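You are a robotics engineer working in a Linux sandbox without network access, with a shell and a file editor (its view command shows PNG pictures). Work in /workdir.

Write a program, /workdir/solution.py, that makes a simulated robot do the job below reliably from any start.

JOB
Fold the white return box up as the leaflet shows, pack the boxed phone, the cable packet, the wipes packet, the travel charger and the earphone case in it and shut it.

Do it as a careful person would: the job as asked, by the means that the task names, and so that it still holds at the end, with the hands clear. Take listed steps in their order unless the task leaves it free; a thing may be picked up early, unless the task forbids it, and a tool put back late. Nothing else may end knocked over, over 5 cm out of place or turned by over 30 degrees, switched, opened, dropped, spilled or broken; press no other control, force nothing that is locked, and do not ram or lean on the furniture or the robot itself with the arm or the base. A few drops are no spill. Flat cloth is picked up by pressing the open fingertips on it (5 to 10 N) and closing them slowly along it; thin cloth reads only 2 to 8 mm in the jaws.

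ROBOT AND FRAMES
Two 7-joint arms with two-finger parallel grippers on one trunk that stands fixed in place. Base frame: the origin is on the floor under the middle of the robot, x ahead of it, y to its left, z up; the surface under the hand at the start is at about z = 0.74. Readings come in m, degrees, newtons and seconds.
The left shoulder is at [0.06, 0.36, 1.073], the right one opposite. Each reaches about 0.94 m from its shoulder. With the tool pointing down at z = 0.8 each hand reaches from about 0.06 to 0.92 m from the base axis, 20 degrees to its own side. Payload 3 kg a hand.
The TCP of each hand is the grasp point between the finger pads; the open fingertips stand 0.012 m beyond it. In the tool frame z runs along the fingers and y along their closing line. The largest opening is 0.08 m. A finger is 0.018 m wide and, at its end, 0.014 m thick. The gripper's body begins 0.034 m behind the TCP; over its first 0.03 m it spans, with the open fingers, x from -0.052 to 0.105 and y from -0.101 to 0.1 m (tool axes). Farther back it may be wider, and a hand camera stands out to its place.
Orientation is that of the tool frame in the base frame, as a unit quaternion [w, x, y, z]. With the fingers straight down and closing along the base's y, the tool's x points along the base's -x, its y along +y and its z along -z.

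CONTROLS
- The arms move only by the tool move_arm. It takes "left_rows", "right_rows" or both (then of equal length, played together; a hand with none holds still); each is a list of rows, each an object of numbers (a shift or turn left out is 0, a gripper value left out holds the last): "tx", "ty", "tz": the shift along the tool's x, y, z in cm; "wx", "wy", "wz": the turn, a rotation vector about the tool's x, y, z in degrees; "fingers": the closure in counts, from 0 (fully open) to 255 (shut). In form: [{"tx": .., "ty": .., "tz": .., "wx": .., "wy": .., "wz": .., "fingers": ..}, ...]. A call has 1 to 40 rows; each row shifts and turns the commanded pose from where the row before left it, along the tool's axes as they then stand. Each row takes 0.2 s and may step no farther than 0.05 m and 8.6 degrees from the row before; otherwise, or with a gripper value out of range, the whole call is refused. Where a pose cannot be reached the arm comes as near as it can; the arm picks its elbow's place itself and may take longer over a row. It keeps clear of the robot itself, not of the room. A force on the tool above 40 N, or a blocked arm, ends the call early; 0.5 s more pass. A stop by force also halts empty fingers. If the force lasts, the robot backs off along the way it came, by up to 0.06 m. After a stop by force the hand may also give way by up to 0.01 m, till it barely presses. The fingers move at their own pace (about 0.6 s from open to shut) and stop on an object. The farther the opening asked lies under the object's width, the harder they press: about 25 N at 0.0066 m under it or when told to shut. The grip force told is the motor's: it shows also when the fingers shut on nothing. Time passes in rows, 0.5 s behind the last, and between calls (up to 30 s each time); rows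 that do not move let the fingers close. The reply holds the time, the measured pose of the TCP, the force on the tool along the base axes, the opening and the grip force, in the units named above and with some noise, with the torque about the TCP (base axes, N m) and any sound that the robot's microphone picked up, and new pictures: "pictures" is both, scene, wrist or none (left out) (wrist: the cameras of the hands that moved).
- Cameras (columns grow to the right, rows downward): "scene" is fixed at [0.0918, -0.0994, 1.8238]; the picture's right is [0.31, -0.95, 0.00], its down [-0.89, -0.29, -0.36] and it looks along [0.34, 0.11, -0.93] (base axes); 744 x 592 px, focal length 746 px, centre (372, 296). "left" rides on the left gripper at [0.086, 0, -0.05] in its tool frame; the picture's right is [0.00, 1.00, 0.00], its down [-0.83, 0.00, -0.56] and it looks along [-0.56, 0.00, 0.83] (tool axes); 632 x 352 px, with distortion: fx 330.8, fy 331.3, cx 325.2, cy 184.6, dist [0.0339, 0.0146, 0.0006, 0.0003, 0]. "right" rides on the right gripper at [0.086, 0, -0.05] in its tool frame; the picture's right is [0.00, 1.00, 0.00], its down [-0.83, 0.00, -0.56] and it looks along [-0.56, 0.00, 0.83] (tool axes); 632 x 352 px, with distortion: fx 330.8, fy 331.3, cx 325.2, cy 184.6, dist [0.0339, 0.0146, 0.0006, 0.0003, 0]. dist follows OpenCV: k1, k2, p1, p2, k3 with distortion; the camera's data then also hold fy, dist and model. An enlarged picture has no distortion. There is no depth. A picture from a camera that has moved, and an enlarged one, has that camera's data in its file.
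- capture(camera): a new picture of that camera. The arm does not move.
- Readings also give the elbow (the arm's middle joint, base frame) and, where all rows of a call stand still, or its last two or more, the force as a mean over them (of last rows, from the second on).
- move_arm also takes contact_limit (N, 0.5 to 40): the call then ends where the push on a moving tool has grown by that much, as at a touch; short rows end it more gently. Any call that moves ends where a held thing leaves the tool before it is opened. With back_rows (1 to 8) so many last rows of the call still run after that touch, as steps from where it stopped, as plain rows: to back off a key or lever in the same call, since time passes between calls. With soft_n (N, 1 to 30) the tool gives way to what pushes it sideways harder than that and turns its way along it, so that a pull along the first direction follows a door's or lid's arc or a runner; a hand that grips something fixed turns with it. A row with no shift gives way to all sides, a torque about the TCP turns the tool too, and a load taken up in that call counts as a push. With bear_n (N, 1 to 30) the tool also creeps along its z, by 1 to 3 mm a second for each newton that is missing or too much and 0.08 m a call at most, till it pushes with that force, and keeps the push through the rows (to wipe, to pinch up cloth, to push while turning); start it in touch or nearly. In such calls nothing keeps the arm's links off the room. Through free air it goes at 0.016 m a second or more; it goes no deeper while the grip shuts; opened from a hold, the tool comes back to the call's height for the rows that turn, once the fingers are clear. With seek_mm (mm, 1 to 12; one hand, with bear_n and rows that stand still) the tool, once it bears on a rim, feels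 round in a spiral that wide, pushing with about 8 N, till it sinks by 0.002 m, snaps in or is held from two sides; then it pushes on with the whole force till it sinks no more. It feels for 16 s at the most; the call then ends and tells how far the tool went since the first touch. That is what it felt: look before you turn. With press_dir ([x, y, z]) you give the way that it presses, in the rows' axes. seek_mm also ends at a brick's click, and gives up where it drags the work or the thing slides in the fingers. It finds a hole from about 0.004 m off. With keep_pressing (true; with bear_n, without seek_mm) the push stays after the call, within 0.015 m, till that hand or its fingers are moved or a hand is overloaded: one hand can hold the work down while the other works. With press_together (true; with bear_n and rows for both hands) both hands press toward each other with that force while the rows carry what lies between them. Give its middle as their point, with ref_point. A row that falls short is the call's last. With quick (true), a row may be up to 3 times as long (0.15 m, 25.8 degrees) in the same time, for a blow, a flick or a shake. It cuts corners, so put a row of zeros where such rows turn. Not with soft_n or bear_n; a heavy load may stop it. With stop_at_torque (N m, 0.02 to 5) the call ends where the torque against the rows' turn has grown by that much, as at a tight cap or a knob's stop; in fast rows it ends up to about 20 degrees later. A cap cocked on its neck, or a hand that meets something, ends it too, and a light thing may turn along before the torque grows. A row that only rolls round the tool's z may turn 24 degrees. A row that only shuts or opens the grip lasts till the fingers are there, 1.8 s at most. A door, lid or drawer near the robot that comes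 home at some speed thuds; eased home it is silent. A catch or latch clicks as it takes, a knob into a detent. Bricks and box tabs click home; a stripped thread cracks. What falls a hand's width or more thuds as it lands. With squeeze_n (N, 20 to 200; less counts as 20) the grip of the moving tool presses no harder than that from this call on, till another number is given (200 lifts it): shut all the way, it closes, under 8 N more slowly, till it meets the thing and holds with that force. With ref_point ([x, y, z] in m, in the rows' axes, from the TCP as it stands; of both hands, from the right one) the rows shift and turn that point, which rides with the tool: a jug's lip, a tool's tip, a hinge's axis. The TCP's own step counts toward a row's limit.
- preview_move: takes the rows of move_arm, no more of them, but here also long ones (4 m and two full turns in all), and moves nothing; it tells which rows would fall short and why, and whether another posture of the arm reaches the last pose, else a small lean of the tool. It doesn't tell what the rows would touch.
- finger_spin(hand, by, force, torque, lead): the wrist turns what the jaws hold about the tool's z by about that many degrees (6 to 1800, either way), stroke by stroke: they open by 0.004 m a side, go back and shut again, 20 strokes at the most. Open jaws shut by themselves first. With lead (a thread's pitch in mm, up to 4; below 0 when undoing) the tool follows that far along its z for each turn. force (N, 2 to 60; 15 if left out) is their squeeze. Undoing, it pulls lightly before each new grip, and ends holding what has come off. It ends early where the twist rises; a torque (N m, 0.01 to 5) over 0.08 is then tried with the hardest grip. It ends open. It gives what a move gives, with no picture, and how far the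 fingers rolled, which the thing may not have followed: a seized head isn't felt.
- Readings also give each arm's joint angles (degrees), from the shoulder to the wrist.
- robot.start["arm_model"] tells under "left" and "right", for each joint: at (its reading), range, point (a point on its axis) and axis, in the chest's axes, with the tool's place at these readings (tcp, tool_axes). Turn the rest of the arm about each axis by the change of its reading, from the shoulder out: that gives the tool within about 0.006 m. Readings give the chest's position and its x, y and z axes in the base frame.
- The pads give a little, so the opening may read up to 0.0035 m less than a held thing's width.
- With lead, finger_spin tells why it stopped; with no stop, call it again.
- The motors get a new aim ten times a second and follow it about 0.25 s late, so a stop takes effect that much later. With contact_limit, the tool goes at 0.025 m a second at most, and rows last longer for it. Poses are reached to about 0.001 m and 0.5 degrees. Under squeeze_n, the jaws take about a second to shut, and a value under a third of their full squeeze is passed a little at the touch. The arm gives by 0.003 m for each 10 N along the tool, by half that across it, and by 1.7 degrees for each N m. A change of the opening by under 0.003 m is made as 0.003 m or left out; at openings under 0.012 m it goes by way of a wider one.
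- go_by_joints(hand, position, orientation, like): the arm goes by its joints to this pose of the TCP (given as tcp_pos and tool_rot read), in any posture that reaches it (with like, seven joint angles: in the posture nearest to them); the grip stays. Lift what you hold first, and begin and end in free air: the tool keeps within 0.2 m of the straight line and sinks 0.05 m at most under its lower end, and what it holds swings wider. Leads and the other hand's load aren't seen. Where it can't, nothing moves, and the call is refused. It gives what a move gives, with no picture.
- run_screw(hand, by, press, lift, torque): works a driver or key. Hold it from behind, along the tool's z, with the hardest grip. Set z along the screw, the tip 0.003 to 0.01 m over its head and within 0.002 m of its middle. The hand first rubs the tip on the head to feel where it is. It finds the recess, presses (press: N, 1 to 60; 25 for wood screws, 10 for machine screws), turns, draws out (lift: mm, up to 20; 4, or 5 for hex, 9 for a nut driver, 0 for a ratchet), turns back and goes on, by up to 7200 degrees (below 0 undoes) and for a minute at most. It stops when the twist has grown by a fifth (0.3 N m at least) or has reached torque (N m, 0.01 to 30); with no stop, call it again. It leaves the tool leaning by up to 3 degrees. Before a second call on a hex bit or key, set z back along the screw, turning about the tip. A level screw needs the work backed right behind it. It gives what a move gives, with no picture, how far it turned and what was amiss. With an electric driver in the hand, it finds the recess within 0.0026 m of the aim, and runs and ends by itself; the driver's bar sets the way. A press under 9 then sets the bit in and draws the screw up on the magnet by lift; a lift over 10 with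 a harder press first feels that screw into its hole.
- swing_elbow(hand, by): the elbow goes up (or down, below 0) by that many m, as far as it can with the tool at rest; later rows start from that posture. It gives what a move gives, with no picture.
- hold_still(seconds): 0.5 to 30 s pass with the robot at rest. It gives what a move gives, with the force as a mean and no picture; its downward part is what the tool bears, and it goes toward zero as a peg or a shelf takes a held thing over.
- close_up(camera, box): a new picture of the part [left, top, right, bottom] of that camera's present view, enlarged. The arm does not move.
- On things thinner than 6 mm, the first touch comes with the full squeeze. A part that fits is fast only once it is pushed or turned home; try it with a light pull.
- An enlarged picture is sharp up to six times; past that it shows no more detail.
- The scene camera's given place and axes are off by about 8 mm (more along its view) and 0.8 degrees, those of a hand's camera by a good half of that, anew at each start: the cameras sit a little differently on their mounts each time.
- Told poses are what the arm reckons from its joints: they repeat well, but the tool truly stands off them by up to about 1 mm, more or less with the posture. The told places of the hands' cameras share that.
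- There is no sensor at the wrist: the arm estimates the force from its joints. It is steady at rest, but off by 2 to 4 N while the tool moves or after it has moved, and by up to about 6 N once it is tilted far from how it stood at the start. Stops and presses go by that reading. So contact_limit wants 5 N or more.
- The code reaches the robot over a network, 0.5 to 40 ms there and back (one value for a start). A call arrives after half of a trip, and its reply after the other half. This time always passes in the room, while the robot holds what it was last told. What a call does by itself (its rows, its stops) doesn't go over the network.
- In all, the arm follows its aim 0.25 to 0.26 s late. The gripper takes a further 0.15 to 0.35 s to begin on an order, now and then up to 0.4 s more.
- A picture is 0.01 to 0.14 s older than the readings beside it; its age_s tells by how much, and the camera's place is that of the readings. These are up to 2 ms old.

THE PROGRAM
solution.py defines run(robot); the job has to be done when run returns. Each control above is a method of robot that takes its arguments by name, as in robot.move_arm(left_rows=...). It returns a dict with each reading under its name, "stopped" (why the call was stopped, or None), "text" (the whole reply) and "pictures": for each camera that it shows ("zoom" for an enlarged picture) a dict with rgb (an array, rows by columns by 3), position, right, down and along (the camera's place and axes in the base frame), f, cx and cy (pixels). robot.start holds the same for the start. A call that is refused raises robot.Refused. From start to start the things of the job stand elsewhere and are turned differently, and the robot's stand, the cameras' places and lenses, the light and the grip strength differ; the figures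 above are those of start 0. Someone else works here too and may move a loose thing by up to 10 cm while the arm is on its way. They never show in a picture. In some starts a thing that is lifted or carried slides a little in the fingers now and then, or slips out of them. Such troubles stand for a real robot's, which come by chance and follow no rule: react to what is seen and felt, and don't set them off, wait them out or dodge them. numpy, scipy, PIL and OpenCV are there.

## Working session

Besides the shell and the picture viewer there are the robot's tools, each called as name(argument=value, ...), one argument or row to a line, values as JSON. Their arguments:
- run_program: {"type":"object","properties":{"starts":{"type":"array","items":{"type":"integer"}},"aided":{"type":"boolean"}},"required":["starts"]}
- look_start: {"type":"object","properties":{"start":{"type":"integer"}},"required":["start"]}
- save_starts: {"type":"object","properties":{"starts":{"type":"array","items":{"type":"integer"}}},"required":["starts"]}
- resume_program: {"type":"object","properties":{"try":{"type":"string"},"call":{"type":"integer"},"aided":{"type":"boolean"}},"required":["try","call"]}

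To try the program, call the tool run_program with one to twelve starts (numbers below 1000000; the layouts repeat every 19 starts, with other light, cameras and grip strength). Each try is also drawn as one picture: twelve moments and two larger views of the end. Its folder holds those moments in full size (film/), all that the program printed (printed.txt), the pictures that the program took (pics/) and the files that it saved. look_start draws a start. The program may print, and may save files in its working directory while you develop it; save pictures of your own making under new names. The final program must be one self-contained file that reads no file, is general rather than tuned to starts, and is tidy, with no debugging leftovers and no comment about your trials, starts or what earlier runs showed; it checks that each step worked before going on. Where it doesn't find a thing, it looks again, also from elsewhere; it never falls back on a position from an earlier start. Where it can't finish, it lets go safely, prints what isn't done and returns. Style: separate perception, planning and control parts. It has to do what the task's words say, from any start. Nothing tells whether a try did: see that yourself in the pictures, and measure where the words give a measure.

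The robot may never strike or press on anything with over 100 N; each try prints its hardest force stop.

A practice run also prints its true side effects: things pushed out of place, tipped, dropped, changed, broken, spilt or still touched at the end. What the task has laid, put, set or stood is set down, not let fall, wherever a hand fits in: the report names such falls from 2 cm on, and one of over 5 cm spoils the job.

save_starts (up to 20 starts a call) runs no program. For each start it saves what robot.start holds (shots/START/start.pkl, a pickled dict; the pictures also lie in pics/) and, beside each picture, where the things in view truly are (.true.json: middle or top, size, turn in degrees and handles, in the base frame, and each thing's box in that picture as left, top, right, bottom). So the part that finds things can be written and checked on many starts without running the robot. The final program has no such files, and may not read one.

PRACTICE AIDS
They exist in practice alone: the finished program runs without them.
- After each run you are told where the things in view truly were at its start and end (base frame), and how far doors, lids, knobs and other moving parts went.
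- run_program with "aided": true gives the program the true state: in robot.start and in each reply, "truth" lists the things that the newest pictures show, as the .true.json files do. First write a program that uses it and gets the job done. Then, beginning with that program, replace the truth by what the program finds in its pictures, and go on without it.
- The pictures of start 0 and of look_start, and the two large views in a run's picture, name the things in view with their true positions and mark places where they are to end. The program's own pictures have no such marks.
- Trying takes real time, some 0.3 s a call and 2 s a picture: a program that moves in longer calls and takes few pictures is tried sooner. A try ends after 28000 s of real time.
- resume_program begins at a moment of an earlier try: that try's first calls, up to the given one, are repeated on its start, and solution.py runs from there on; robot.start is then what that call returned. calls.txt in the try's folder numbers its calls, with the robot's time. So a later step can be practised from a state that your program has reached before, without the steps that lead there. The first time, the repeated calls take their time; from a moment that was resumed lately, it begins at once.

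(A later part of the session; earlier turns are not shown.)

```bash
cd /workdir; tail -n +1 runs/070_start19/calls.txt | grep -n "go_by_joints" | tail -12 | cut -c1-300; cat dev/src/2_arm.py | sed -n 1,155p
```

```text
230:230 339.2 s go_by_joints
231:231 340.8 s go_by_joints
235:235 345.4 s go_by_joints
237:237 348.5 s go_by_joints
238:238 350.3 s go_by_joints
241:241 352.5 s go_by_joints
250:250 361.9 s go_by_joints
251:251 363.6 s go_by_joints
258:258 371.3 s go_by_joints
259:259 372.8 s go_by_joints
260:260 374.7 s go_by_joints
261:261 376.5 s go_by_joints


# ======================================================================================
# Models: the arm and the hand
# ======================================================================================

OPEN = 0.08
TIP = 12.4 * MM  # how far the fingertips stand beyond the TCP
HALF_FINGER, FINGER_THICKNESS = 9 * MM, 13.5 * MM
CAMERA_ON_TOOL = vec(0.086, 0, -0.05), np.column_stack([Y, unit((-0.83, 0, -0.56)), unit((-0.56, 0, 0.83))])

# The right arm with all joints at zero, from its shoulder; the left arm is its mirror image.
SHOULDER = vec(0.06, -0.36, 1.073)
JOINT_POINTS = SHOULDER + np.array([(0, 0, 0), (0, 0, 0), (0, 0, 0.316), (0.0825, 0, 0.316), (0, 0, 0.7), (0, 0, 0.7),
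                                    (-0.088, 0, 0.807)])
JOINT_AXES = np.array([UP, Y, UP, Y, UP, Y, UP])
# The third and fourth ranges are cut short of where the shoulder and the elbow lose a freedom.
JOINT_RANGES = np.array([(-164, 164), (-99, 99), (-84, 84), (27, 175), (-164, 164), (-33, 179), (-209, 119)])
TCP_AT_ZERO = SHOULDER + vec(-0.088, 0, 0.907)
CAPSULES = [(2, (0, 0, 90), (0, 0, 250), 60), (3, (82, -60, 316), (82, 60, 316), 60),  # link, ends, radius in mm
            (4, (0, 0, 390), (0, 0, 490), 60), (4, (0, 80, 500), (0, 80, 660), 35), (5, (0, -10, 700), (0, 70, 700), 52),
            (5, (0, 0, 700), (-88, 0, 700), 50), (5, (-88, 0, 655), (-88, 0, 775), 46),
            (6, (-88, -72, 835), (-88, 72, 835), 31), (6, (-88, -85, 856), (-88, 85, 856), 18),
            (6, (-120, 0, 843), (0, 0, 843), 20)]
BALL_LINKS = np.repeat([capsule[0] for capsule in CAPSULES], 6)
BALL_RADII = np.repeat([capsule[3] for capsule in CAPSULES], 6) * MM
BALL_CENTRES = SHOULDER + np.concatenate([np.linspace(a, b, 6) for _, a, b, _ in CAPSULES]) * MM


class Pose(namedtuple('Pose', 'position axes opening', defaults=(None, None, None))):
    """A pose of the TCP with the jaws' opening; what is None stays as it was."""

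    def shifted(self, by):
        return self._replace(position=self.position + by)

    def at_height(self, z):
        return self._replace(position=vec(*self.position[:2], z))

    def opened(self, opening):
        return self._replace(opening=opening)

    def to_base(self, frame):
        return Pose(None if self.position is None else frame.to_base(self.position),
                    None if self.axes is None else frame.axes @ self.axes, self.opening)

    def from_base(self, frame):
        return Pose(frame.from_base(self.position), frame.axes.T @ self.axes, self.opening)

    def tip_corners(self):
        half = self.opening / 2 + FINGER_THICKNESS
        return self.position + (rectangle(-HALF_FINGER, HALF_FINGER, -half, half) + UP * TIP) @ self.axes.T

    def gap(self, points):
        """How near the hand and its fingers come to any of these points."""
        half = self.opening / 2 / MM
        blocks = np.array([(-21, 21, 0, 101, -62, -34), (-31, 31, 0, 101, -100, -62), (-52, -28, 0, 16, -84, -44),
                           (31, 107, 0, 13, -80, -46), (-9, 9, half, half + 16, -12, 12.4),
                           (-10, 10, half, half + 26, -34, -12)]) * MM
        local = (points - self.position) @ self.axes
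        local[:, 1] = np.abs(local[:, 1])
        beyond = np.maximum(blocks[:, None, ::2] - local, local - blocks[:, None, 1::2])
        return np.where(beyond.max(-1) > 0, np.linalg.norm(beyond.clip(0), axis=-1), beyond.max(-1)).min()


STILL = Pose()


def tool(camera, lean=None, angle=0):
    """Tool axes with the fingers down, the camera toward `camera` and the hand leaning toward `lean`."""
    axes = np.column_stack([camera, np.cross(-UP, camera), -UP])
    return axes if lean is None else turn(np.cross(UP, lean), angle) @ axes


class Posture:
    """One arm at given joint angles."""

    def __init__(self, hand, joints):
        self.hand, self.joints = hand, np.array(joints, float)
        self.mirror = vec(1, -SIDE[hand], 1)
        turns, shifts = [np.eye(3)], [np.zeros(3)]
        for point, bend in zip(JOINT_POINTS, from_rotvec(JOINT_AXES * self.joints[:, None])):
            shifts.append(shifts[-1] + turns[-1] @ (point - bend @ point))
            turns.append(turns[-1] @ bend)
        self.turns, self.shifts = np.array(turns[1:]), np.array(shifts[1:])
        self.pivots = np.einsum('nij,nj->ni', self.turns, JOINT_POINTS) + self.shifts

    @classmethod
    def solve(cls, hand, pose):
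        """A plain posture that reaches a pose, or None."""
        x, y, _ = pose.position * vec(1, -SIDE[hand], 1) - SHOULDER
        bearing = np.degrees(np.arctan2(y, x))
        roll = bearing - np.degrees(np.arctan2(SIDE[hand] * pose.axes[1, 0], -pose.axes[0, 0]))
        return cls(hand, [bearing, 15, 0, 120, 0, 45, wrap(roll + 45) - 45]).toward(pose)

    @classmethod
    def all_for(cls, hand, pose):
        """The postures that reach a pose within the joints' ranges, as the elbow swings either way."""
        plain = cls.solve(hand, pose)
        found = [plain] if plain else []
        for sign in (1, -1) if plain else ():
            posture, onward = plain, sign * plain.self_motion()
            for _ in range(22):
                motion = posture.self_motion()
                onward = motion * np.sign(motion @ onward)
                posture = cls(hand, posture.joints + 12 * onward).toward(pose)
                if not posture or abs(posture.twist) > 90:
                    break
                found.append(posture)
        found = [cls(hand, [*posture.joints[:6], wrap(posture.joints[6] + 45) - 45]) for posture in found]
        return [posture for posture in found if posture.play() > 0]

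    @property
    def twist(self):
        """The upper arm's turn about itself, which swings the elbow outward."""
        return self.joints[2]

    @property
    def tcp(self):
        return self.turns[-1] @ TCP_AT_ZERO + self.shifts[-1]

    def pose(self, opening=OPEN):
        return Pose(self.tcp * self.mirror, self.turns[-1] * np.outer(self.mirror, self.mirror), opening)

    def jacobian(self):
        spins = np.einsum('nij,nj->ni', self.turns, JOINT_AXES)
        return np.vstack([np.cross(spins, self.tcp - self.pivots).T, 0.3 * spins.T])

    def self_motion(self):
        """The way in which the joints can turn with the tool at rest."""
        return np.linalg.svd(self.jacobian())[2][-1]

    def toward(self, pose):
        """The posture that the least joint motion leads to at a pose, as in the arm itself; None if it is too far."""
        position, axes = pose.position * self.mirror, pose.axes * np.outer(self.mirror, self.mirror)
        posture = self
        for _ in range(25):
            error = np.append(position - posture.tcp, 0.3 * np.radians(to_rotvec(axes @ posture.turns[-1].T)))
            if np.abs(error).max() < 3e-4:
                return posture
            jacobian = posture.jacobian()
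            step = jacobian.T @ np.linalg.solve(jacobian @ jacobian.T + 1e-4 * np.eye(6), error)
            posture = Posture(self.hand, posture.joints + np.degrees(step) * min(1, 0.4 / np.abs(step).max()))
        return None

    def play(self):
        """How far the joints are from their limits."""
        return min((self.joints - JOINT_RANGES[:, 0]).min(), (JOINT_RANGES[:, 1] - self.joints).min())

    def ease(self):
        """How freely the tool can move in its worst direction: 0 where the arm has lost a freedom."""
        return np.linalg.svd(self.jacobian(), compute_uv=False)[-1]

    def balls(self):
        """The centres of the balls, of BALL_RADII, that cover the arm."""
        return (np.einsum('nij,nj->ni', self.turns[BALL_LINKS], BALL_CENTRES) + self.shifts[BALL_LINKS]) * self.mirror
```

```bash
cd /workdir/dev; wc -l src/*
```

```text
   109 src/0_head.py
   158 src/1_models.py
   155 src/2_arm.py
   446 src/3_see.py
   505 src/4_plan.py
    80 src/5_arms.py
   232 src/6_work.py
   247 src/7_fold.py
   341 src/8_job.py
  2273 total
```

```bash
cd /workdir/dev; cat src/2_arm* src/5_arms*
```

```text
# ======================================================================================
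# Models: the arm and the hand
# ======================================================================================

OPEN = 0.08
TIP = 12.4 * MM  # how far the fingertips stand beyond the TCP
HALF_FINGER, FINGER_THICKNESS = 9 * MM, 13.5 * MM
CAMERA_ON_TOOL = vec(0.086, 0, -0.05), np.column_stack([Y, unit((-0.83, 0, -0.56)), unit((-0.56, 0, 0.83))])

# The right arm with all joints at zero, from its shoulder; the left arm is its mirror image.
SHOULDER = vec(0.06, -0.36, 1.073)
JOINT_POINTS = SHOULDER + np.array([(0, 0, 0), (0, 0, 0), (0, 0, 0.316), (0.0825, 0, 0.316), (0, 0, 0.7), (0, 0, 0.7),
                                    (-0.088, 0, 0.807)])
JOINT_AXES = np.array([UP, Y, UP, Y, UP, Y, UP])
# The third and fourth ranges are cut short of where the shoulder and the elbow lose a freedom.
JOINT_RANGES = np.array([(-164, 164), (-99, 99), (-84, 84), (27, 175), (-164, 164), (-33, 179), (-209, 119)])
TCP_AT_ZERO = SHOULDER + vec(-0.088, 0, 0.907)
CAPSULES = [(2, (0, 0, 90), (0, 0, 250), 60), (3, (82, -60, 316), (82, 60, 316), 60),  # link, ends, radius in mm
            (4, (0, 0, 390), (0, 0, 490), 60), (4, (0, 80, 500), (0, 80, 660), 35), (5, (0, -10, 700), (0, 70, 700), 52),
            (5, (0, 0, 700), (-88, 0, 700), 50), (5, (-88, 0, 655), (-88, 0, 775), 46),
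            (6, (-88, -72, 835), (-88, 72, 835), 31), (6, (-88, -85, 856), (-88, 85, 856), 18),
            (6, (-120, 0, 843), (0, 0, 843), 20)]
BALL_LINKS = np.repeat([capsule[0] for capsule in CAPSULES], 6)
BALL_RADII = np.repeat([capsule[3] for capsule in CAPSULES], 6) * MM
BALL_CENTRES = SHOULDER + np.concatenate([np.linspace(a, b, 6) for _, a, b, _ in CAPSULES]) * MM


class Pose(namedtuple('Pose', 'position axes opening', defaults=(None, None, None))):
    """A pose of the TCP with the jaws' opening; what is None stays as it was."""

    def shifted(self, by):
        return self._replace(position=self.position + by)

    def at_height(self, z):
        return self._replace(position=vec(*self.position[:2], z))

    def opened(self, opening):
        return self._replace(opening=opening)

    def to_base(self, frame):
        return Pose(None if self.position is None else frame.to_base(self.position),
                    None if self.axes is None else frame.axes @ self.axes, self.opening)

    def from_base(self, frame):
        return Pose(frame.from_base(self.position), frame.axes.T @ self.axes, self.opening)

    def tip_corners(self):
        half = self.opening / 2 + FINGER_THICKNESS
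        return self.position + (rectangle(-HALF_FINGER, HALF_FINGER, -half, half) + UP * TIP) @ self.axes.T

    def gap(self, points):
        """How near the hand and its fingers come to any of these points."""
        half = self.opening / 2 / MM
        blocks = np.array([(-21, 21, 0, 101, -62, -34), (-31, 31, 0, 101, -100, -62), (-52, -28, 0, 16, -84, -44),
                           (31, 107, 0, 13, -80, -46), (-9, 9, half, half + 16, -12, 12.4),
                           (-10, 10, half, half + 26, -34, -12)]) * MM
        local = (points - self.position) @ self.axes
        local[:, 1] = np.abs(local[:, 1])
        beyond = np.maximum(blocks[:, None, ::2] - local, local - blocks[:, None, 1::2])
        return np.where(beyond.max(-1) > 0, np.linalg.norm(beyond.clip(0), axis=-1), beyond.max(-1)).min()


STILL = Pose()


def tool(camera, lean=None, angle=0):
    """Tool axes with the fingers down, the camera toward `camera` and the hand leaning toward `lean`."""
    axes = np.column_stack([camera, np.cross(-UP, camera), -UP])
    return axes if lean is None else turn(np.cross(UP, lean), angle) @ axes


class Posture:
    """One arm at given joint angles."""

    def __init__(self, hand, joints):
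        self.hand, self.joints = hand, np.array(joints, float)
        self.mirror = vec(1, -SIDE[hand], 1)
        turns, shifts = [np.eye(3)], [np.zeros(3)]
        for point, bend in zip(JOINT_POINTS, from_rotvec(JOINT_AXES * self.joints[:, None])):
            shifts.append(shifts[-1] + turns[-1] @ (point - bend @ point))
            turns.append(turns[-1] @ bend)
        self.turns, self.shifts = np.array(turns[1:]), np.array(shifts[1:])
        self.pivots = np.einsum('nij,nj->ni', self.turns, JOINT_POINTS) + self.shifts

    @classmethod
    def solve(cls, hand, pose):
        """A plain posture that reaches a pose, or None."""
        x, y, _ = pose.position * vec(1, -SIDE[hand], 1) - SHOULDER
        bearing = np.degrees(np.arctan2(y, x))
        roll = bearing - np.degrees(np.arctan2(SIDE[hand] * pose.axes[1, 0], -pose.axes[0, 0]))
        return cls(hand, [bearing, 15, 0, 120, 0, 45, wrap(roll + 45) - 45]).toward(pose)

    @classmethod
    def all_for(cls, hand, pose):
        """The postures that reach a pose within the joints' ranges, as the elbow swings either way."""
        plain = cls.solve(hand, pose)
        found = [plain] if plain else []
        for sign in (1, -1) if plain else ():
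            posture, onward = plain, sign * plain.self_motion()
            for _ in range(22):
                motion = posture.self_motion()
                onward = motion * np.sign(motion @ onward)
                posture = cls(hand, posture.joints + 12 * onward).toward(pose)
                if not posture or abs(posture.twist) > 90:
                    break
                found.append(posture)
        found = [cls(hand, [*posture.joints[:6], wrap(posture.joints[6] + 45) - 45]) for posture in found]
        return [posture for posture in found if posture.play() > 0]

    @property
    def twist(self):
        """The upper arm's turn about itself, which swings the elbow outward."""
        return self.joints[2]

    @property
    def tcp(self):
        return self.turns[-1] @ TCP_AT_ZERO + self.shifts[-1]

    def pose(self, opening=OPEN):
        return Pose(self.tcp * self.mirror, self.turns[-1] * np.outer(self.mirror, self.mirror), opening)

    def jacobian(self):
        spins = np.einsum('nij,nj->ni', self.turns, JOINT_AXES)
        return np.vstack([np.cross(spins, self.tcp - self.pivots).T, 0.3 * spins.T])

    def self_motion(self):
        """The way in which the joints can turn with the tool at rest."""
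        return np.linalg.svd(self.jacobian())[2][-1]

    def toward(self, pose):
        """The posture that the least joint motion leads to at a pose, as in the arm itself; None if it is too far."""
        position, axes = pose.position * self.mirror, pose.axes * np.outer(self.mirror, self.mirror)
        posture = self
        for _ in range(25):
            error = np.append(position - posture.tcp, 0.3 * np.radians(to_rotvec(axes @ posture.turns[-1].T)))
            if np.abs(error).max() < 3e-4:
                return posture
            jacobian = posture.jacobian()
            step = jacobian.T @ np.linalg.solve(jacobian @ jacobian.T + 1e-4 * np.eye(6), error)
            posture = Posture(self.hand, posture.joints + np.degrees(step) * min(1, 0.4 / np.abs(step).max()))
        return None

    def play(self):
        """How far the joints are from their limits."""
        return min((self.joints - JOINT_RANGES[:, 0]).min(), (JOINT_RANGES[:, 1] - self.joints).min())

    def ease(self):
        """How freely the tool can move in its worst direction: 0 where the arm has lost a freedom."""
        return np.linalg.svd(self.jacobian(), compute_uv=False)[-1]

    def balls(self):
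        """The centres of the balls, of BALL_RADII, that cover the arm."""
        return (np.einsum('nij,nj->ni', self.turns[BALL_LINKS], BALL_CENTRES) + self.shifts[BALL_LINKS]) * self.mirror


# ======================================================================================
# Control: the arms
# ======================================================================================

def row_between(start, end):
    shift, twist = (end.position - start.position) @ start.axes * 100, to_rotvec(start.axes.T @ end.axes)
    row = dict(zip(('tx', 'ty', 'tz', 'wx', 'wy', 'wz'), map(float, (*shift, *twist))))
    if end.opening is not None:
        row['fingers'] = int(round(255 * (1 - np.clip(end.opening / OPEN, 0, 1))))
    return row


class Arms:
    """Moves the hands through poses in the base frame and keeps the latest readings."""

    def __init__(self, robot):
        self.robot, self.readings, self.clicks = robot, robot.start, 0
        self.aims = {hand: self.pose(hand) for hand in HANDS}

    def call(self, control, **arguments):
        try:
            reply = getattr(self.robot, control)(**arguments)
        except self.robot.Refused as refusal:
            raise Failed('%s was refused: %s' % (control, refusal))
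        self.readings = {**self.readings, **reply}
        self.clicks += reply['text'].count('click')
        return reply

    def pose(self, hand):
        axes = Rotation.from_quat(np.roll(self.readings[hand + '_tool_rot'], -1)).as_matrix()
        return Pose(vec(*self.readings[hand + '_tcp_pos']), axes, self.readings[hand + '_gripper_width'])

    def posture(self, hand):
        return Posture(hand, self.readings[hand + '_joint angles'])

    def force(self, hand):
        return vec(*self.readings[hand + '_ft_force'])

    def picture(self, hand):
        return self.call('capture', camera=hand)['pictures'][hand]

    def wait(self, seconds):
        self.call('hold_still', seconds=seconds)

    def attempt(self, ways, step=0.04, **options):
        """Move the hands together through their poses; return why they stopped early, or None."""
        poses = {hand: interpolate(hand, self.aims[hand], ways[hand], step) for hand in ways}
        count = max(map(len, poses.values()))
        for first in range(0, count, 40):
            for hand in ways:
                part = (poses[hand] + poses[hand][-1:] * count)[first:min(count, first + 40)]
                options[hand + '_rows'] = [row_between(*pair) for pair in zip([self.aims[hand]] + part, part)]
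                self.aims[hand] = part[-1].opened(None)
            reply = self.call('move_arm', **options)
            reason = reply['stopped'] or ('out of reach' if 'out of reach' in reply['text'] else None)
            if reason:
                self.aims = {hand: self.pose(hand).opened(None) for hand in HANDS}
                return reason
        return None

    def move(self, ways, step=0.04, **options):
        reason = self.attempt(ways, step, **options)
        if reason:
            raise Failed('the %s hand stopped: %s' % (' or '.join(ways), reason))

    def swing(self, way, pose):
        """Take an arm by its joints through postures, the last of which puts the hand at `pose`."""
        hand, postures = way[0].hand, joint_steps(way, 50)
        if pose.opening is not None and abs(pose.opening - self.pose(hand).opening) > 2 * MM:
            self.move({hand: [STILL.opened(pose.opening)]})
        for posture in postures:
            aim = pose if posture is postures[-1] else posture.pose()
            quaternion = np.roll(Rotation.from_matrix(aim.axes).as_quat(), 1)
            reply = self.call('go_by_joints', hand=hand, position=aim.position.tolist(),
                              orientation=quaternion.tolist(), like=posture.joints.tolist())
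            self.aims[hand] = (self.pose(hand) if reply['stopped'] else aim).opened(None)
            if reply['stopped']:
                raise Failed('the %s arm stopped: %s' % (hand, reply['stopped']))
```

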